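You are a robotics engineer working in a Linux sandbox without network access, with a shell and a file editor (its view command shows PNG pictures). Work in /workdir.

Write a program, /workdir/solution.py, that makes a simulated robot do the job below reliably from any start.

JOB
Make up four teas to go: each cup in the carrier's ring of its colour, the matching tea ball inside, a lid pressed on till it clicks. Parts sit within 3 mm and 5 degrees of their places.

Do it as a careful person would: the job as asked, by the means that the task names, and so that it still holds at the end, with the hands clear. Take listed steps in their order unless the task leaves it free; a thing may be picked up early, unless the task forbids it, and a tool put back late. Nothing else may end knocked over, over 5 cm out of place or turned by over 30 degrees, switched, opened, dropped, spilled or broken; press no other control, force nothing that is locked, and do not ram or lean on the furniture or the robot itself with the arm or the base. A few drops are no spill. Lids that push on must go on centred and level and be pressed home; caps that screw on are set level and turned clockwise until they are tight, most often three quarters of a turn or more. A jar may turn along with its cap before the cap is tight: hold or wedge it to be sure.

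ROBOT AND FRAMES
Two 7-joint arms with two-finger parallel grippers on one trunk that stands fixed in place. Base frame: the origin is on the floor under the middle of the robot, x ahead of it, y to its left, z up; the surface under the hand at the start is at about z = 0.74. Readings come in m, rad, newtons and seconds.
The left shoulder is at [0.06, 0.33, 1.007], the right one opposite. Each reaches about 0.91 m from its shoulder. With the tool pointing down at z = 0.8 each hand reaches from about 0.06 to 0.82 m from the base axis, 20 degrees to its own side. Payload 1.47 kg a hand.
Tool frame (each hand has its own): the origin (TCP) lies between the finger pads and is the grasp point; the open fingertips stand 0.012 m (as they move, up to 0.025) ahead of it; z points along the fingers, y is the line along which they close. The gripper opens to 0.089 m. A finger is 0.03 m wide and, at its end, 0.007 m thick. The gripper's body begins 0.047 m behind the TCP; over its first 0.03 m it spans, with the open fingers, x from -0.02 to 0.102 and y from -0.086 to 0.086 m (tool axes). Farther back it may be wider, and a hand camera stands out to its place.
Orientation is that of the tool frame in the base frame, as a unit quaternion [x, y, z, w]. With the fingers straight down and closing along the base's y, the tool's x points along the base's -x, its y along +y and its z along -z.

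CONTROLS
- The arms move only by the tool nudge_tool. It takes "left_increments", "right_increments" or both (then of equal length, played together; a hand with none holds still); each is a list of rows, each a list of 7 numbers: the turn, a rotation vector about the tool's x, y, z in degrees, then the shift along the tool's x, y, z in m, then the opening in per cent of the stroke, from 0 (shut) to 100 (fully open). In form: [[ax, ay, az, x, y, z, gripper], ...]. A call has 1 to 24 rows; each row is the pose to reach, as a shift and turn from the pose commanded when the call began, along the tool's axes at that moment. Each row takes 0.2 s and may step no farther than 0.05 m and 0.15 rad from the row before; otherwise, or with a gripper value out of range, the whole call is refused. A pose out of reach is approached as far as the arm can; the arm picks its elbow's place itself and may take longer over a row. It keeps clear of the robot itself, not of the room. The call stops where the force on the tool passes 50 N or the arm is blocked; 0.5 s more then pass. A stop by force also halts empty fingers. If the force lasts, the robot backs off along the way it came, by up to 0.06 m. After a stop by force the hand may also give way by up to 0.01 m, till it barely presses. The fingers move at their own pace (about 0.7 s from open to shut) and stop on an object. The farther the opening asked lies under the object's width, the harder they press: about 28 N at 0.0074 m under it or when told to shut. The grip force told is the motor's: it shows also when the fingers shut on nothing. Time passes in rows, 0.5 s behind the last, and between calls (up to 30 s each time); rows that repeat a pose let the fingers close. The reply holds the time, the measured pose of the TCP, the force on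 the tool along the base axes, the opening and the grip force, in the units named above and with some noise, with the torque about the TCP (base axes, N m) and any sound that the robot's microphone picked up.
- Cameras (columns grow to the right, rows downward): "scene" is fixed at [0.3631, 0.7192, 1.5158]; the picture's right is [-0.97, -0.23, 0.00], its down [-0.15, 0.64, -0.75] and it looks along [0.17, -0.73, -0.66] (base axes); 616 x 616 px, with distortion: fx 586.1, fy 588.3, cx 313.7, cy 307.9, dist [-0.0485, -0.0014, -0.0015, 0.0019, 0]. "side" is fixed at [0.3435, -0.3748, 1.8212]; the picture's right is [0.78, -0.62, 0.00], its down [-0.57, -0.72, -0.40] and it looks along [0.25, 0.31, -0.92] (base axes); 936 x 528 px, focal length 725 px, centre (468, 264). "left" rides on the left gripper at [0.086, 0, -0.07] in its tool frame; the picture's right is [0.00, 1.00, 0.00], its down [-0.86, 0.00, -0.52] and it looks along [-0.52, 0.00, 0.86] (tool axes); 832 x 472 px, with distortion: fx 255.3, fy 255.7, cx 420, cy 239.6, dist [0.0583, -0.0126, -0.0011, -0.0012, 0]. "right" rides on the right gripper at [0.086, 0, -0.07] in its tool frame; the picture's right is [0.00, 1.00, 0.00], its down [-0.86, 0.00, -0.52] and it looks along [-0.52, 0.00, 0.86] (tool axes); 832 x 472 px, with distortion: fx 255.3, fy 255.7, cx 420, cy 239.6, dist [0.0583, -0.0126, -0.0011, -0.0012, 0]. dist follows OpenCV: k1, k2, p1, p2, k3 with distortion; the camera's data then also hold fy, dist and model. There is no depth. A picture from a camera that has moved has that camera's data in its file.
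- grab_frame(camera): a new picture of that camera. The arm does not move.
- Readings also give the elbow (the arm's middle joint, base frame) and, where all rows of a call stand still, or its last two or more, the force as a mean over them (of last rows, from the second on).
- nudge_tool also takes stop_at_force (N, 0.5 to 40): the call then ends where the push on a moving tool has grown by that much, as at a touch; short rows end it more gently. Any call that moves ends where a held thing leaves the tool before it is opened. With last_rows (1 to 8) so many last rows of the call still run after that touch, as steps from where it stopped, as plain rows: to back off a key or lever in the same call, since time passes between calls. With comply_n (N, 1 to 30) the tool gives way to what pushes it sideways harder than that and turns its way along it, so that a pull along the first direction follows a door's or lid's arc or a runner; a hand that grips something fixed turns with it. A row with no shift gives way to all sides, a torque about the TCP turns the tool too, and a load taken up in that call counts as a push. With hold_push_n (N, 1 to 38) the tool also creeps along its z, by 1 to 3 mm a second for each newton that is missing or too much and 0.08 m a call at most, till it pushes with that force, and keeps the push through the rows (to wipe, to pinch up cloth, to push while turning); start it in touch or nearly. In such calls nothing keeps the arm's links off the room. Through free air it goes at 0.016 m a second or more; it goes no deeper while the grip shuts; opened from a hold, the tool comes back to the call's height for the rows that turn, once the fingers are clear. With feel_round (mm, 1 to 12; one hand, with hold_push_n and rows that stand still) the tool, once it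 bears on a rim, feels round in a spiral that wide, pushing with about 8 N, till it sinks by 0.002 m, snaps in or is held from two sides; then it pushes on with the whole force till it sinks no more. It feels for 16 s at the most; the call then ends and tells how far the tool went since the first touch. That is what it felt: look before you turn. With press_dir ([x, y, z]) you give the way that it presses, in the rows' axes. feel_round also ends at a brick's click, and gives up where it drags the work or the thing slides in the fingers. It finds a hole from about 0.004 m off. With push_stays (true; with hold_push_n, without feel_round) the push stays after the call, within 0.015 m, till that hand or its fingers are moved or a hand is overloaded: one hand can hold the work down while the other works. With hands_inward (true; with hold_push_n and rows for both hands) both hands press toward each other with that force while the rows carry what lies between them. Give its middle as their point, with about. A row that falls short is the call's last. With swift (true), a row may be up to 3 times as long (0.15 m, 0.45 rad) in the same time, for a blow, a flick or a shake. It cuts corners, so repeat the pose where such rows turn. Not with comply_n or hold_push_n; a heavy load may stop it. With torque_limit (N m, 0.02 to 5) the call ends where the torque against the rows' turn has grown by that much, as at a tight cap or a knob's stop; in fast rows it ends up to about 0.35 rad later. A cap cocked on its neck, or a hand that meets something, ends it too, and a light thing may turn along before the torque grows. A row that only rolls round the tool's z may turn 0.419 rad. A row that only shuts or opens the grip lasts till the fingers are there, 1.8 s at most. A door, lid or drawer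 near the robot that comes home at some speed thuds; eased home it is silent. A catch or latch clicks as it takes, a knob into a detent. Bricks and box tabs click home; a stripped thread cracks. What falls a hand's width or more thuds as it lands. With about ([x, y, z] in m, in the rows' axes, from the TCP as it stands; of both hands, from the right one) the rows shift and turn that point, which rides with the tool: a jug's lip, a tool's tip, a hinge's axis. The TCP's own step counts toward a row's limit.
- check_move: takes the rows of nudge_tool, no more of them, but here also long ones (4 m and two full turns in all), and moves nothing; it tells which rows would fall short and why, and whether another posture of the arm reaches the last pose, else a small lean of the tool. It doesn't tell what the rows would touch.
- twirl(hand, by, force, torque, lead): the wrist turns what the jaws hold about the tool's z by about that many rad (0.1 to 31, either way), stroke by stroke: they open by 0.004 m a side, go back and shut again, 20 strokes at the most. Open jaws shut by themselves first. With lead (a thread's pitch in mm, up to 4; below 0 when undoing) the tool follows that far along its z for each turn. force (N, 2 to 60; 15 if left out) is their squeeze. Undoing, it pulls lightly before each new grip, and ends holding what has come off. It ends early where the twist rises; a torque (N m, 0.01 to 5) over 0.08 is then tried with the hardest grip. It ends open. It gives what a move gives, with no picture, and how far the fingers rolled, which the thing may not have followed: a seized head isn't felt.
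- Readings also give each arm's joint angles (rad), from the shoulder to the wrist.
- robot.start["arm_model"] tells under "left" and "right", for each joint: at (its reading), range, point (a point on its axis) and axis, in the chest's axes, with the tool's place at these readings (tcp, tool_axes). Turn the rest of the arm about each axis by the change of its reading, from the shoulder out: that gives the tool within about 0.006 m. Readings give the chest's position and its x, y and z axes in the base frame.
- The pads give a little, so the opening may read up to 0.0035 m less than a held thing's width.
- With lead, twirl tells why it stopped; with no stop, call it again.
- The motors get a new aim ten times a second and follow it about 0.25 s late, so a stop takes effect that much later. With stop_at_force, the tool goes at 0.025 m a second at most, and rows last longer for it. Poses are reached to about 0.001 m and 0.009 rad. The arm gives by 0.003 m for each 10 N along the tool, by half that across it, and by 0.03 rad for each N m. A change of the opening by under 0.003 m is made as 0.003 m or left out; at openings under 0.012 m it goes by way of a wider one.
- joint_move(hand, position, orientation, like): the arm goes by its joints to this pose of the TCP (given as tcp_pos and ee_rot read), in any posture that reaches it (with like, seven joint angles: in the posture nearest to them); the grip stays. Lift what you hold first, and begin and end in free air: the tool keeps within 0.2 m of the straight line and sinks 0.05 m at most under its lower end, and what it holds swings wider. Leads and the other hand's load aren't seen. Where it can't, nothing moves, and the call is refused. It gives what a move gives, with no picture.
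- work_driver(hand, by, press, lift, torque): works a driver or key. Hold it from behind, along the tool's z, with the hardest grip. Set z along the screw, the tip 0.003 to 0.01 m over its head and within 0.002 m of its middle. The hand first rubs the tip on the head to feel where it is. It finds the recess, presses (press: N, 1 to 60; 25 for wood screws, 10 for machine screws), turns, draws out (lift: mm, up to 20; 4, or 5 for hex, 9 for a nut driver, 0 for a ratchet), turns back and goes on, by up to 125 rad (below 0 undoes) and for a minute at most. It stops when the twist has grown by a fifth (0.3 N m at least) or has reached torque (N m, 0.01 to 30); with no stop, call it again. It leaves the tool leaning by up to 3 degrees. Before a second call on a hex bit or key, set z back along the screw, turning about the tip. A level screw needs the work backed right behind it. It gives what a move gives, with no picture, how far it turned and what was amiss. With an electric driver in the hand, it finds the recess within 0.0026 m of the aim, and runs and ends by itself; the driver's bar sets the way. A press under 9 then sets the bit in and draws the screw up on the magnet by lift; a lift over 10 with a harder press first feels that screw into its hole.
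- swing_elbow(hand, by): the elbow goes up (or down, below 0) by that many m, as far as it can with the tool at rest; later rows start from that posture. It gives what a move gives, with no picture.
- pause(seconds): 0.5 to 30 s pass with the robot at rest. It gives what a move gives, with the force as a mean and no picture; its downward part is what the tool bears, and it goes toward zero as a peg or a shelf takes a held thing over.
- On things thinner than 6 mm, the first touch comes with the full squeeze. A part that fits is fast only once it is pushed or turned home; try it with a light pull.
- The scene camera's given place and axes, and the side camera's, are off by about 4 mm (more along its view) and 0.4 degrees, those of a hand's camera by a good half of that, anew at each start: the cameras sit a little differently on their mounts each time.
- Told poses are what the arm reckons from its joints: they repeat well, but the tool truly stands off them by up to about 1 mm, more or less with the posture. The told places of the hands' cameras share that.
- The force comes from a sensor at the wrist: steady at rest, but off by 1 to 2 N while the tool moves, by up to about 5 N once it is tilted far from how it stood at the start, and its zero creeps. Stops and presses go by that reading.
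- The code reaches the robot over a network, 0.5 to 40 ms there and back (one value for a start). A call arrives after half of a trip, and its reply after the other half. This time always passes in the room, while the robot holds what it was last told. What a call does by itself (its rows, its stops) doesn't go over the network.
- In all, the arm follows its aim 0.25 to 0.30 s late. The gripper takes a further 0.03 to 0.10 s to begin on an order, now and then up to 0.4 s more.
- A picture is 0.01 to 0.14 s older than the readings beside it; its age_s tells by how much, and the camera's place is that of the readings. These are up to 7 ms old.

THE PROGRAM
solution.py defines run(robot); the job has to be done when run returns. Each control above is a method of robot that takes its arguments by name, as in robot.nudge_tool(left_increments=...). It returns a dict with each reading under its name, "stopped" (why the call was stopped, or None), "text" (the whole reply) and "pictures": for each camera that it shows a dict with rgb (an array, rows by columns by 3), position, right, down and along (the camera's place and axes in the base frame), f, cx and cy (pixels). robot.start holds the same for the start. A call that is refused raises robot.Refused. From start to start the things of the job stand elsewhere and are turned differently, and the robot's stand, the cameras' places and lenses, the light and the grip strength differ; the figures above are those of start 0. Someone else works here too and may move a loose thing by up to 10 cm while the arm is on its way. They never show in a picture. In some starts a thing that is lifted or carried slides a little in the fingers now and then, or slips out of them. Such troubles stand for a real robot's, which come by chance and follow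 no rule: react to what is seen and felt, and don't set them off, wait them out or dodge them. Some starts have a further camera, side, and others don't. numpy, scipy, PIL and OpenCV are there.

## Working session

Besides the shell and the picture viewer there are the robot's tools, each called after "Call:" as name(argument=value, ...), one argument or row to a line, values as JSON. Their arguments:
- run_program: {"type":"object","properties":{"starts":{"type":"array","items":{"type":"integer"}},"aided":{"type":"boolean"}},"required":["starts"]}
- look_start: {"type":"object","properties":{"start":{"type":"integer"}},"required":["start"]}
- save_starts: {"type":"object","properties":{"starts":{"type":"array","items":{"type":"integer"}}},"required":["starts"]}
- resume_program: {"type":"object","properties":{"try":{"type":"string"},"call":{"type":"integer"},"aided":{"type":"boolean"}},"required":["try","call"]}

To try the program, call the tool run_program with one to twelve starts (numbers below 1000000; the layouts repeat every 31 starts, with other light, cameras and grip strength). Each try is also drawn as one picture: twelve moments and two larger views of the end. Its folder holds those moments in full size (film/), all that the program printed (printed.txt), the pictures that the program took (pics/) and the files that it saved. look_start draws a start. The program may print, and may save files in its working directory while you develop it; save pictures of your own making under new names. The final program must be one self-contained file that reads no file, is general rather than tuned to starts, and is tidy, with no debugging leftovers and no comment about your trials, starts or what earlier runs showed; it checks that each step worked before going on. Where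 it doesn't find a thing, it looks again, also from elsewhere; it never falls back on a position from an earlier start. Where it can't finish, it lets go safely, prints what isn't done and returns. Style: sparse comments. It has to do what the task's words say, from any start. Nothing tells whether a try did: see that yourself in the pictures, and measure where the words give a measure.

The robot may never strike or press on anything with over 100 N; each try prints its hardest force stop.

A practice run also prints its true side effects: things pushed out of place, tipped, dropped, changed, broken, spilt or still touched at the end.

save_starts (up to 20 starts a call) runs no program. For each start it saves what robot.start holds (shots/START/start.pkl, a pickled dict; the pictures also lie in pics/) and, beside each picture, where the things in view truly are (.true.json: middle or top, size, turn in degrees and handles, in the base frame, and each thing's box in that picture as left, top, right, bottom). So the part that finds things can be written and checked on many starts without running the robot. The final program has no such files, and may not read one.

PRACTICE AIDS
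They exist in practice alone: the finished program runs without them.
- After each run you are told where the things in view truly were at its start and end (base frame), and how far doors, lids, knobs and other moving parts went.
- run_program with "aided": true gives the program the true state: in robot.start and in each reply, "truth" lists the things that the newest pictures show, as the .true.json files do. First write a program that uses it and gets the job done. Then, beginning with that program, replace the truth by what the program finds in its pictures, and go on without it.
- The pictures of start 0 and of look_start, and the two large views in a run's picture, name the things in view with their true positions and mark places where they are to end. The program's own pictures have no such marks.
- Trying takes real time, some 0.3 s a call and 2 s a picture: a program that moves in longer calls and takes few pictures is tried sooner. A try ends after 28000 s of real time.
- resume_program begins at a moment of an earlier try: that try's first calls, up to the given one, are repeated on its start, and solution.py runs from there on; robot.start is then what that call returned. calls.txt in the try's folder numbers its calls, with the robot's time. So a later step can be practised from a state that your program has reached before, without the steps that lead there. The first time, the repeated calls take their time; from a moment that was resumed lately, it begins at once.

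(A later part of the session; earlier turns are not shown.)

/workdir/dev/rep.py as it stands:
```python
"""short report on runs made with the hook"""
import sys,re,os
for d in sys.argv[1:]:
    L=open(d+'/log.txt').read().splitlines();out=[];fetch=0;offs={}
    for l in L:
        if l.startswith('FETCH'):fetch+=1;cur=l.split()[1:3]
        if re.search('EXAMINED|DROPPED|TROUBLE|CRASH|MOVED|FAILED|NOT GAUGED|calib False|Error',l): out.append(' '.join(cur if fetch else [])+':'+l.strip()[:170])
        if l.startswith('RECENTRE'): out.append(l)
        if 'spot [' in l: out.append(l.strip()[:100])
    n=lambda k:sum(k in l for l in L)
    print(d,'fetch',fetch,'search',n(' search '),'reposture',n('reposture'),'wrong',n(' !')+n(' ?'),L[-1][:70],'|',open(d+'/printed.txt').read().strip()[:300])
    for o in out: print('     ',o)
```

```bash
cd /workdir && ls && ls runs | tail -20 && python dev/rep.py runs/034_* 2>&1 | tail -80
```

```text
__pycache__
build.sh
dev
pics
runs
shots
solution.py
src
src_v1
start0
tmp
033_start226
033_start227
033_start229
033_start230
033_start231
033_start232
033_start233
033_start234
034_start224
034_start235
034_start236
034_start248
034_start249
034_start250
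034_start251
034_start252
034_start253
034_start254
034_start255
034_start256
      RECENTRE cup yellow call 67
      RECENTRE cup blue call 117
      RECENTRE lid green call 268
      RECENTRE lid red call 301
      RECENTRE lid yellow call 303
      RECENTRE lid green call 306
      RECENTRE lid blue call 309
runs/034_start248 fetch 14 search 9 reposture 1 wrong 0 END calls 351 robot s 507 real s 941 cpu 33 | blue cup: the blue cup slipped out
      cup blue:TROUBLE the blue cup slipped out call 109
      cup blue:EXAMINED #121 True blue cup mid [0.503 0.065 0.776] lean 0 az 0 seat None true None
      RECENTRE cup blue call 210
      RECENTRE cup blue call 222
      lid red:MOVED/UNSEEN
      RECENTRE lid blue call 330
      RECENTRE lid red call 342
      RECENTRE lid yellow call 344
      RECENTRE lid green call 346
      RECENTRE lid blue call 348
runs/034_start249 fetch 13 search 0 reposture 1 wrong 0 END calls 308 robot s 457 real s 841 cpu 26 | 
      RECENTRE ball red call 116
      plan green ball [0.802 0.045] left body tilt 25>25 cost 3.71 spot [0.65 0.16 0.74]
      RECENTRE lid red call 217
      RECENTRE lid red call 295
      RECENTRE lid yellow call 298
      RECENTRE lid green call 301
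      RECENTRE lid blue call 304
runs/034_start250 fetch 15 search 0 reposture 1 wrong 0 END calls 339 robot s 479 real s 957 cpu 27 | yellow cup: the yellow cup slipped out
      cup yellow:TROUBLE the yellow cup slipped out call 51
      cup yellow:EXAMINED #63 True yellow cup mid [0.526 0.37  0.766] lean 82 az 145 seat None true None
      plan yellow cup [0.555 0.349] left across tilt 42>-30 cost 7.28 spot [0.53       0.46       0.740910
      cup yellow:#69 bring_over l n=444 held(NOT GAUGED) foot[44.5 -0.0 60.7] lev[-30.   0.]
      cup yellow:EXAMINED #81 True yellow cup mid [0.527 0.457 0.776] lean 0 az 0 seat None true None
      RECENTRE lid red call 227
      plan lid [0.872 0.465] left boss tilt 32>32 cost 2.39 spot [0.74 0.43 0.74]
      RECENTRE lid blue call 310
      RECENTRE lid red call 320
      RECENTRE lid yellow call 332
      RECENTRE lid green call 334
      RECENTRE lid blue call 336
runs/034_start251 fetch 13 search 0 reposture 3 wrong 0 END calls 303 robot s 446 real s 847 cpu 19 | 
      plan yellow ball [ 0.903 -0.185] right body tilt 45>45 cost 5.73 spot [ 0.68 -0.35  0.74]
      RECENTRE lid blue call 278
      RECENTRE lid red call 290
      RECENTRE lid yellow call 293
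      RECENTRE lid green call 296
      RECENTRE lid blue call 299
runs/034_start252 fetch 13 search 7 reposture 2 wrong 0 END calls 299 robot s 427 real s 847 cpu 27 | 
      plan blue ball [0.764 0.004] left body tilt 25>25 cost 2.28 spot [ 0.56 -0.02  0.74]
      RECENTRE lid red call 289
      RECENTRE lid yellow call 292
      RECENTRE lid green call 294
      RECENTRE lid blue call 296
runs/034_start253 fetch 13 search 5 reposture 2 wrong 0 END calls 293 robot s 447 real s 843 cpu 26 | 
      cup red:MOVED/UNSEEN
      RECENTRE lid green call 256
      RECENTRE lid red call 280
      RECENTRE lid yellow call 283
      RECENTRE lid green call 286
      RECENTRE lid blue call 289
runs/034_start254 fetch 13 search 0 reposture 0 wrong 0 END calls 295 robot s 428 real s 817 cpu 25 | 
      plan lid [ 0.883 -0.26 ] right boss tilt 32>32 cost 3.13 spot [ 0.74 -0.23  0.74]
      RECENTRE lid green call 249
      RECENTRE lid red call 284
      RECENTRE lid yellow call 288
      RECENTRE lid green call 290
      RECENTRE lid blue call 292
runs/034_start255 fetch 13 search 4 reposture 1 wrong 0 END calls 296 robot s 433 real s 829 cpu 24 | 
      cup blue:MOVED/UNSEEN
      RECENTRE ball green call 165
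      RECENTRE lid red call 286
      RECENTRE lid yellow call 289
      RECENTRE lid green call 291
      RECENTRE lid blue call 293
runs/034_start256 fetch 13 search 0 reposture 1 wrong 0 END calls 292 robot s 427 real s 855 cpu 19 | 
      cup red:MOVED/UNSEEN
      RECENTRE lid yellow call 223
      RECENTRE lid red call 279
      RECENTRE lid yellow call 282
      RECENTRE lid green call 285
      RECENTRE lid blue call 288
```

```bash
cd /workdir && cat build.sh && wc -l src/*.py && cat src/10_geometry.py src/20_arm.py
```

```text
#!/bin/bash
cd /workdir; cat src/*.py > solution.py
for f in "$@"; do cat dev/$f.py >> solution.py; done
python -m pyflakes solution.py 2>/dev/null | head; python -m py_compile solution.py && wc -l solution.py
  270 src/10_geometry.py
  161 src/20_arm.py
  226 src/30_view.py
  350 src/35_world.py
  299 src/40_plan.py
  445 src/50_job.py
 1751 total
"""Make up four teas to go: cups into the carrier, tea balls into the cups, lids pressed on."""
import itertools
from collections import Counter, namedtuple
from contextlib import contextmanager, suppress
from functools import lru_cache

import cv2
import numpy as np
from scipy.spatial.transform import Rotation

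deg = np.radians
UP = np.array([0.0, 0.0, 1.0])
TABLE = 0.74
AIMED_FOR, TOLERATED = 0.0017, 0.0025

WOOD, WHITE, RED, GREEN, BLUE, YELLOW, DARK = range(7)
COLOURS = {RED: "red", GREEN: "green", BLUE: "blue", YELLOW: "yellow"}

# Each part is a stack of convex bodies of revolution: (white?, [(radius, height), ...]).
SHAPES = {
    "cup": [(False, [(0.0225, 0.003), (0.0298, 0.067)]),
            (True, [(0.0305, 0.0682), (0.0312, 0.0702), (0.0305, 0.0724)])],
    "ball": [(False, [(0.008, 0.0), (0.011, 0.003), (0.013, 0.010), (0.0115, 0.0175), (0.005, 0.0235)]),
             (False, [(0.003, 0.024), (0.0045, 0.029)])],
    "lid": [(True, [(0.0344, 0.0), (0.0327, 0.009)]),
            (True, [(0.0245, 0.009), (0.0232, 0.0218)])],
}
CUP_BASE = (True, [(0.0221, 0.0), (0.0226, 0.004)])
KINDS = ("cup", "ball", "lid")
HEIGHT = {"cup": 0.072, "ball": 0.029, "lid": 0.022}
RADIUS = {"cup": 0.031, "ball": 0.013, "lid": 0.0345}
SOFT_WIDTH = {"cup": 0.0624, "lid": 0.0499}
SEAT_HEIGHT = {"cup": 0.0, "ball": 0.005, "lid": 0.066}

CARRIER_HALF, CARRIER_TOP, CARRIER_FLOOR = 0.094, TABLE + 0.0366, TABLE + 0.004
RING_PITCH, RING_INNER, RING_OUTER = 0.096, 0.0295, 0.0384
CARD_HALF, CARD_DEPTH, CARD_HEIGHT, CARD_LEAN = 0.21, 0.193, 0.265, deg(27)

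STROKE = 0.0887
CAMERA = (0.086, 0.0, -0.07)
WRIST_BACK, WRIST_ASIDE = 0.247, 0.076
UPPER_ARM, FOREARM, FOREARM_KINK = 0.2977, 0.3512, deg(12.75)
MAX_STRETCH, EASY_STRETCH = 0.6435, 0.62
PARKED = np.array([0.6, 0.46, 1.05])


class Trouble(Exception):
    """A step did not go as planned."""


def rotation(vector):
    return cv2.Rodrigues(np.asarray(vector, float))[0]


def turn_of(matrix):
    return Rotation.from_matrix(matrix).as_rotvec()


def unit(vector):
    return vector / np.linalg.norm(vector)


def heading(angle):
    return np.array([np.cos(angle), np.sin(angle), 0.0])


def apart(a, b):
    return float(np.hypot(a[0] - b[0], a[1] - b[1]))


def circle(centre, axis, radius, count):
    u = unit(np.cross(axis, [1.0, 0, 0] if abs(axis[0]) < 0.8 else [0, 1.0, 0]))
    angle = np.arange(count)[:, None] * (2 * np.pi / count)
    return centre + radius * (np.cos(angle) * u + np.sin(angle) * np.cross(axis, u))


class Pose:
    """Tool pose. A positive tilt leans the fingers to the camera's side; with no roll they close along a level line."""

    def __init__(self, p, yaw, tilt=0.0, roll=0.0):
        self.p, self.angles = np.array(p, float), np.array([yaw, tilt, roll], float)
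        self.yaw, self.tilt, self.roll = self.angles
        (cy, ct, cr), (sy, st, sr) = np.cos(self.angles), np.sin(self.angles)
        self.R = (np.array([[-cy, -sy, 0], [-sy, cy, 0], [0, 0, -1]])
                  @ np.array([[1, 0, 0], [0, cr, -sr], [0, sr, cr]]) @ np.array([[ct, 0, st], [0, 1, 0], [-st, 0, ct]]))

    def moved(self, shift):
        return Pose(self.p + shift, *self.angles)

    def at_height(self, z):
        return self.moved((z - self.p[2]) * UP)

    def to_world(self, points):
        return self.p + np.asarray(points) @ self.R.T

    def steps_to(self, other, stride, turn):
        shift, swing = other.p - self.p, other.angles - self.angles
        count = max(1, int(np.ceil(max(np.linalg.norm(shift) / stride, np.linalg.norm(swing) / turn))))
        return [Pose(self.p + s * shift, *(self.angles + s * swing)) for s in np.arange(1, count + 1) / count]


Body = namedtuple("Body", "owner label points")


class Thing:
    """A cup, ball or lid: the middle of its foot, its axis, and the ring that it has gone to."""

    def __init__(self, kind, colour, foot, axis=UP, seat=None):
        self.kind, self.colour, self.seat = kind, colour, seat
        self.foot, self.axis = np.array(foot, float), np.array(axis, float)
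        self.doubt, self.misses, self.last_seen, self.moves = 1.0, 0, 0, 0
        self.upset, self.screened, self.tolerance, self.failures = False, False, AIMED_FOR, Counter()

    def __str__(self):
        return "lid" if self.kind == "lid" else f"{COLOURS[self.colour]} {self.kind}"

    def placed(self, foot, axis=None):
        return Thing(self.kind, self.colour, foot, self.axis if axis is None else axis, self.seat)

    def shift(self, motion):
        self.foot, self.axis = motion.apply(self.foot), motion.R @ self.axis

    def at(self, height):
        return self.foot + height * self.axis

    @property
    def middle(self):
        return self.at(HEIGHT[self.kind] / 2)

    @property
    def upright(self):
        return self.axis[2] > np.cos(deg(10))

    def bodies(self, count=48):
        spokes = circle(np.zeros(3), self.axis, 1.0, count)
        shape = SHAPES[self.kind] + [CUP_BASE] * int(self.kind == "cup" and self.axis[2] < 0.5)
        return [Body(self, WHITE if white else self.colour, np.vstack([self.at(h) + r * spokes for r, h in profile]))
                for white, profile in shape]

    def outline(self):
        return np.vstack([body.points for body in self.bodies(12)])

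    def distance(self, points):
        along = (points - self.foot) @ self.axis
        radial = np.sqrt(np.maximum(((points - self.foot) ** 2).sum(-1) - along ** 2, 0))
        height = HEIGHT[self.kind]
        taper = {"cup": (0.023, 0.031), "ball": (0.013, 0.013), "lid": (0.037, 0.026)}[self.kind]
        return corner_distance(radial - np.interp(along, (0, height), taper),
                               np.abs(along - height / 2) - height / 2)


class Motion:
    """A small rigid motion: a shift, and a turn about a pivot."""

    def __init__(self, pivot, twist):
        self.pivot, self.twist, self.R = pivot, twist, rotation(twist[3:])

    def apply(self, points):
        return self.pivot + self.twist[:3] + (points - self.pivot) @ self.R.T


def corner_distance(*gaps):
    gaps = np.array(gaps)
    return np.linalg.norm(np.maximum(gaps, 0), axis=0) + np.minimum(gaps.max(0), 0)


class Fixture:
    """Something that stands flat on the table, with a frame of its own."""

    def __init__(self, x, y, yaw):
        self.origin, self.yaw, self.R = np.array([x, y, 0.0]), yaw, rotation(UP * yaw)

    def to_world(self, points):
        return self.origin + np.asarray(points) @ self.R.T

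    def to_own(self, points):
        return (points - self.origin) @ self.R

    def shift(self, motion):
        Fixture.__init__(self, *motion.apply(self.origin)[:2], self.yaw + motion.twist[5])


class Carrier(Fixture):
    def __init__(self, x, y, yaw, corners):
        super().__init__(x, y, yaw)
        self.corners = corners

    def ring(self, colour, z=CARRIER_TOP):
        return self.to_world([*(np.array(self.corners[colour]) * RING_PITCH / 2), z])

    def rings(self):
        return [Body(self, colour, circle(self.ring(colour), UP, RING_OUTER, 48)) for colour in COLOURS]

    def bodies(self):
        side = np.linspace(-CARRIER_HALF, CARRIER_HALF, 5)
        box = self.to_world(list(itertools.product(side, side, (TABLE, CARRIER_TOP - 0.0005))))
        return [Body(self, WOOD, box)] + self.rings()

    def distance(self, points):
        x, y, z = self.to_own(points).T
        return corner_distance(np.abs(x) - CARRIER_HALF, np.abs(y) - CARRIER_HALF, z - CARRIER_TOP)

    def way_out(self, thing):
        """The shift that frees a part which reaches in under the carrier's top."""
        own, gap = self.to_own(thing.middle), self.distance(thing.outline()).min()
        if own[2] > CARRIER_TOP - 0.015 or np.abs(own[:2]).max() < CARRIER_HALF or gap > 0.003:
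            return np.zeros(3)
        side = np.abs(own[:2]).argmax()
        return (0.014 - gap) * np.sign(own[side]) * self.R[:, side]


class Card(Fixture):
    """The instruction card; its frame lies in the middle of its front edge, x pointing into it."""

    def sheet(self, across, height):
        across, height = np.broadcast_arrays(across, height)
        return self.to_world(np.stack([height * np.tan(CARD_LEAN), across, TABLE + height], -1))

    def bodies(self):
        across, height = np.meshgrid(np.linspace(-CARD_HALF, CARD_HALF, 29), np.linspace(0, CARD_HEIGHT, 19))
        base = self.to_world([(x, y, TABLE) for x in np.linspace(0, CARD_DEPTH, 9) for y in across[0, ::4]])
        return [Body(self, WHITE, self.sheet(across.ravel(), height.ravel())), Body(self, WHITE, base)]

    def distance(self, points):
        x, y, z = self.to_own(points).T
        front = (z - TABLE) * np.sin(CARD_LEAN) - x * np.cos(CARD_LEAN)
        return corner_distance(np.maximum(front, np.maximum(x - CARD_DEPTH, z - TABLE - CARD_HEIGHT)),
                               np.abs(y) - CARD_HALF)


def fingertip(width):
    """How far the fingertips stand ahead of the TCP: they swing on 55 mm links."""
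    return float(np.sqrt(0.055 ** 2 - (0.0355 - (STROKE - width) / 2) ** 2) - 0.030)


def hand_slabs(width):
    """The hand as slabs between two rectangles (x from, x to, y from, y to, z) in the tool frame."""
    tip, pad = fingertip(width), width / 2
    elbow = (np.interp(width, (0.008, 0.027, STROKE), (0.055, 0.063, 0.086)),
             np.interp(width, (0.008, 0.027, STROKE), (-0.043, -0.047, -0.07)))
    finger = [((-0.0155, 0.0155, pad, pad + 0.007, tip), (-0.0155, 0.0155, pad, pad + 0.007, tip - 0.01)),
              ((-0.0155, 0.0155, pad, pad + 0.013, tip - 0.01), (-0.0155, 0.0155, pad, pad + 0.013, tip - 0.042)),
              ((-0.015, 0.015, pad + 0.002, pad + 0.014, tip - 0.042), (-0.015, 0.015, pad * 0.6, *elbow))]
    mirrored = [tuple((x0, x1, -y1, -y0, z) for x0, x1, y0, y1, z in slab) for slab in finger]
    return finger + mirrored + [
        ((-0.021, 0.035, -0.052, 0.052, -0.048), (-0.038, 0.038, -0.052, 0.052, -0.15)),
        ((-0.057, -0.03, -0.019, 0.019, -0.077), (-0.057, -0.03, -0.019, 0.019, -0.13)),
        ((0.07, 0.11, -0.02, 0.02, -0.06), (0.08, 0.112, -0.02, 0.02, -0.1)),
        ((0.08, 0.1, -0.01, 0.01, -0.1), (0.035, 0.055, -0.01, 0.01, -0.16)),
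        ((-0.046, 0.046, -0.046, 0.046, -0.15), (-0.05, 0.05, -0.05, 0.05, -0.3))]


@lru_cache(maxsize=128)
def slab_points(width):
    """Points all over each slab of the hand."""
    slabs = []
    for near, far in np.array(hand_slabs(width)):
        gap = 0.011 if near[4] > -0.04 else 0.02 if near[4] > -0.14 else 0.035
        points = []
        for s in np.linspace(0, 1, int(np.linalg.norm(far - near) / gap) + 2):
            x0, x1, y0, y1, z = near + s * (far - near)
            xs, ys = np.linspace(x0, x1, int((x1 - x0) / gap) + 2), np.linspace(y0, y1, int((y1 - y0) / gap) + 2)
            points += [(x, y, z) for x in xs for y in ys if s == 0 or x in (x0, x1) or y in (y0, y1)]
        slabs.append(np.array(points))
    return slabs


@lru_cache(maxsize=128)
def hand_points(width):
    return np.vstack(slab_points(width))

class Arm:
    """One arm: its readings, its reach and its moves."""

    def __init__(self, robot, side):
        self.robot, self.side = robot, side
        self.sign = 1 if side == "left" else -1
        start = robot.start
        self.shoulder = (np.array(start["chest position"])
                         + np.array(start["arm_model"][side]["point"][1]) @ np.array(start["chest axes"]))
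        self.opening = min(STROKE, start[f"{side}_gripper_width"])
        self.mount, self.wood = np.zeros(6), None
        self.held = None
        self.heard = []
        self.read(start)

    def read(self, reply):
        side = self.side
        self.R = Rotation.from_quat(reply[f"{side}_ee_rot"]).as_matrix()
        self.p = np.array(reply[f"{side}_tcp_pos"])
        self.width, self.squeeze = reply[f"{side}_gripper_width"], reply[f"{side}_gripper_force"]
        self.force = np.array(reply[f"{side}_contact_force"])
        self.elbow = np.array(reply[f"{side}_elbow"])
        self.joints = np.array(reply[f"{side}_joint angles"])
        self.stopped = reply["stopped"]
        if reply.get("heard"):
            self.heard.append(str(reply["heard"]))
        # The yaw is counted through as the wrist has wound it, not modulo a full turn.
        wound = self.outward(self.p) + self.sign * (self.joints[6] + self.joints[4] * np.cos(self.joints[5]))
        yaw = np.arctan2(-self.R[0, 1], self.R[1, 1])
        yaw += 2 * np.pi * np.round((wound - yaw) / (2 * np.pi))
        self.pose = Pose(self.p, yaw, np.arctan2(self.R[2, 0], -self.R[2, 2]), -np.arcsin(self.R[2, 1]))

    def command(self, control, **arguments):
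        try:
            self.read(getattr(self.robot, control)(**arguments))
        except self.robot.Refused as refusal:
            raise Trouble(f"{control} was refused: {refusal}") from refusal

    def nudge(self, rows, **options):
        percent = min(100.0, 100 * self.opening / STROKE)
        self.command("nudge_tool", **{f"{self.side}_increments": [[*row, percent] for row in rows]}, **options)

    def outward(self, point):
        """The yaw that puts the camera on the far side of the hand: the middle of the wrist's range."""
        return np.pi + np.arctan2(point[1] - self.shoulder[1], point[0] - self.shoulder[0])

    def wrist(self, pose):
        axis = pose.R[:, 2]
        centre = pose.p - WRIST_BACK * axis
        back = self.shoulder - centre
        return centre + WRIST_ASIDE * unit(back - (back @ axis) * axis)

    def stretch(self, pose):
        return float(np.linalg.norm(self.wrist(pose) - self.shoulder))

    def strain(self, pose):
        """How near the wrist is to flipping over: it must not bend sideways while it is straight or bent back."""
        line = self.wrist(pose) - self.shoulder
        length, out = np.linalg.norm(line), unit(line * [1, 1, 0])
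        spread = np.arccos(min(1.0, (FOREARM ** 2 + length ** 2 - UPPER_ARM ** 2) / (2 * FOREARM * length)))
        pitch = np.arcsin(line[2] / length) - spread - FOREARM_KINK
        bend = pose.R[:, 2] @ (np.sin(pitch) * out - np.cos(pitch) * UP)
        sideways = abs(pose.R[:, 2] @ np.cross(UP, out))
        return max(0.0, sideways - 0.12 - 1.2 * max(0.0, bend)) + 0.5 * max(0.0, -bend - 0.4)

    def within_reach(self, pose):
        """The pose, drawn toward the shoulder as far as need be."""
        for _ in range(4):
            excess = self.stretch(pose) - MAX_STRETCH
            if excess <= 0:
                break
            pose = pose.moved((excess + 0.0002) * heading(self.outward(pose.p)))
        return pose

    def follow(self, poses, **options):
        """Runs through closely spaced poses; returns why it stopped early, or None."""
        poses = list(poses)
        while poses:
            batch, poses = poses[:24], poses[24:]
            self.nudge([np.r_[np.degrees(turn_of(self.R.T @ pose.R)), (pose.p - self.p) @ self.R].tolist()
                        for pose in batch], **options)
            if self.stopped:
                return self.stopped
            if self.off(batch[-1]) > 0.025:
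                return "the arm fell short"
            if poses and self.off(batch[-1]) > 0.003:
                poses = self.pose.steps_to(batch[-1], 0.03, 0.1) + poses
        return None

    def move(self, *waypoints, stride=0.04, rest=0, **options):
        poses, last = [], self.pose
        for waypoint in waypoints:
            poses += last.steps_to(waypoint, stride, 0.125)
            last = waypoint
        return self.follow([self.within_reach(pose) for pose in poses[:-1]] + poses[-1:] * (1 + rest), **options)

    def off(self, pose):
        return max(np.linalg.norm(pose.p - self.p), 0.15 * np.linalg.norm(turn_of(self.R.T @ pose.R)))

    def settle(self, pose, within=0.0012):
        for _ in range(2):
            if self.off(pose) < within:
                return
            if self.move(pose, stride=0.02, rest=1):
                break
        if self.off(pose) > 0.004:
            raise Trouble(f"the {self.side} arm does not get to its pose")

    def stand(self, rows, **options):
        self.nudge([[0.0] * 6] * rows, **options)

    def grip(self, opening):
        self.opening = opening
        self.stand(3)

    def raise_elbow(self):
        """Brings the elbow back up once it has drifted to a side."""
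        line = unit(self.wrist(self.pose) - self.shoulder)
        out = self.elbow - self.shoulder
        if abs(unit(out - (out @ line) * line) @ unit(np.cross(UP, line))) > np.sin(deg(38)):
            with suppress(Trouble):
                self.command("swing_elbow", hand=self.side, by=0.2)

    def twisted(self, limit):
        return np.abs(self.joints[[0, 2, 4]]).max() > limit or self.joints[5] < deg(-55)

    def reposture(self, pose):
        """Goes by the joints to a pose in free air, with the elbow up and the wrist unwound."""
        joints = [float(self.sign * (np.pi - self.outward(pose.p))), 0.35, 0.0, 1.65, 0.0, 1.15, 0.0]
        self.command("joint_move", hand=self.side, position=pose.p.tolist(), like=joints,
                     orientation=Rotation.from_matrix(pose.R).as_quat().tolist())

    @property
    def gripping(self):
        return self.width > self.opening + 0.0012 and self.squeeze > 2

    def hand_bodies(self):
        return [Body(self, DARK, self.p + points @ self.R.T) for points in slab_points(round(self.width, 3))]

    def link_bodies(self):
        joints = [self.shoulder, self.elbow, self.wrist(self.pose)]
        return [Body(self, DARK, np.vstack([circle(a + s * (b - a), unit(b - a), 0.07, 8) for s in np.linspace(-0.2, 1.2, 8)]))
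                for a, b in zip(joints, joints[1:])]

    def carried(self):
        return held_at(self.held, self.pose)


# A held thing in the tool's frame; `lean` is the tilt and roll at which the tool sets it down.
Hold = namedtuple("Hold", "thing grasp foot axis lean")


def hold_of(thing, pose, grasp):
    x, y, z = axis = thing.axis @ pose.R
    lean = (np.arctan2(x, -z), -np.arcsin(y)) if grasp.style in ("rim", "boss") else (grasp.tilt, 0.0)
    return Hold(thing, grasp, (thing.foot - pose.p) @ pose.R, axis, lean)


def held_at(hold, pose):
    return hold.thing.placed(pose.to_world(hold.foot), pose.R @ hold.axis)
```

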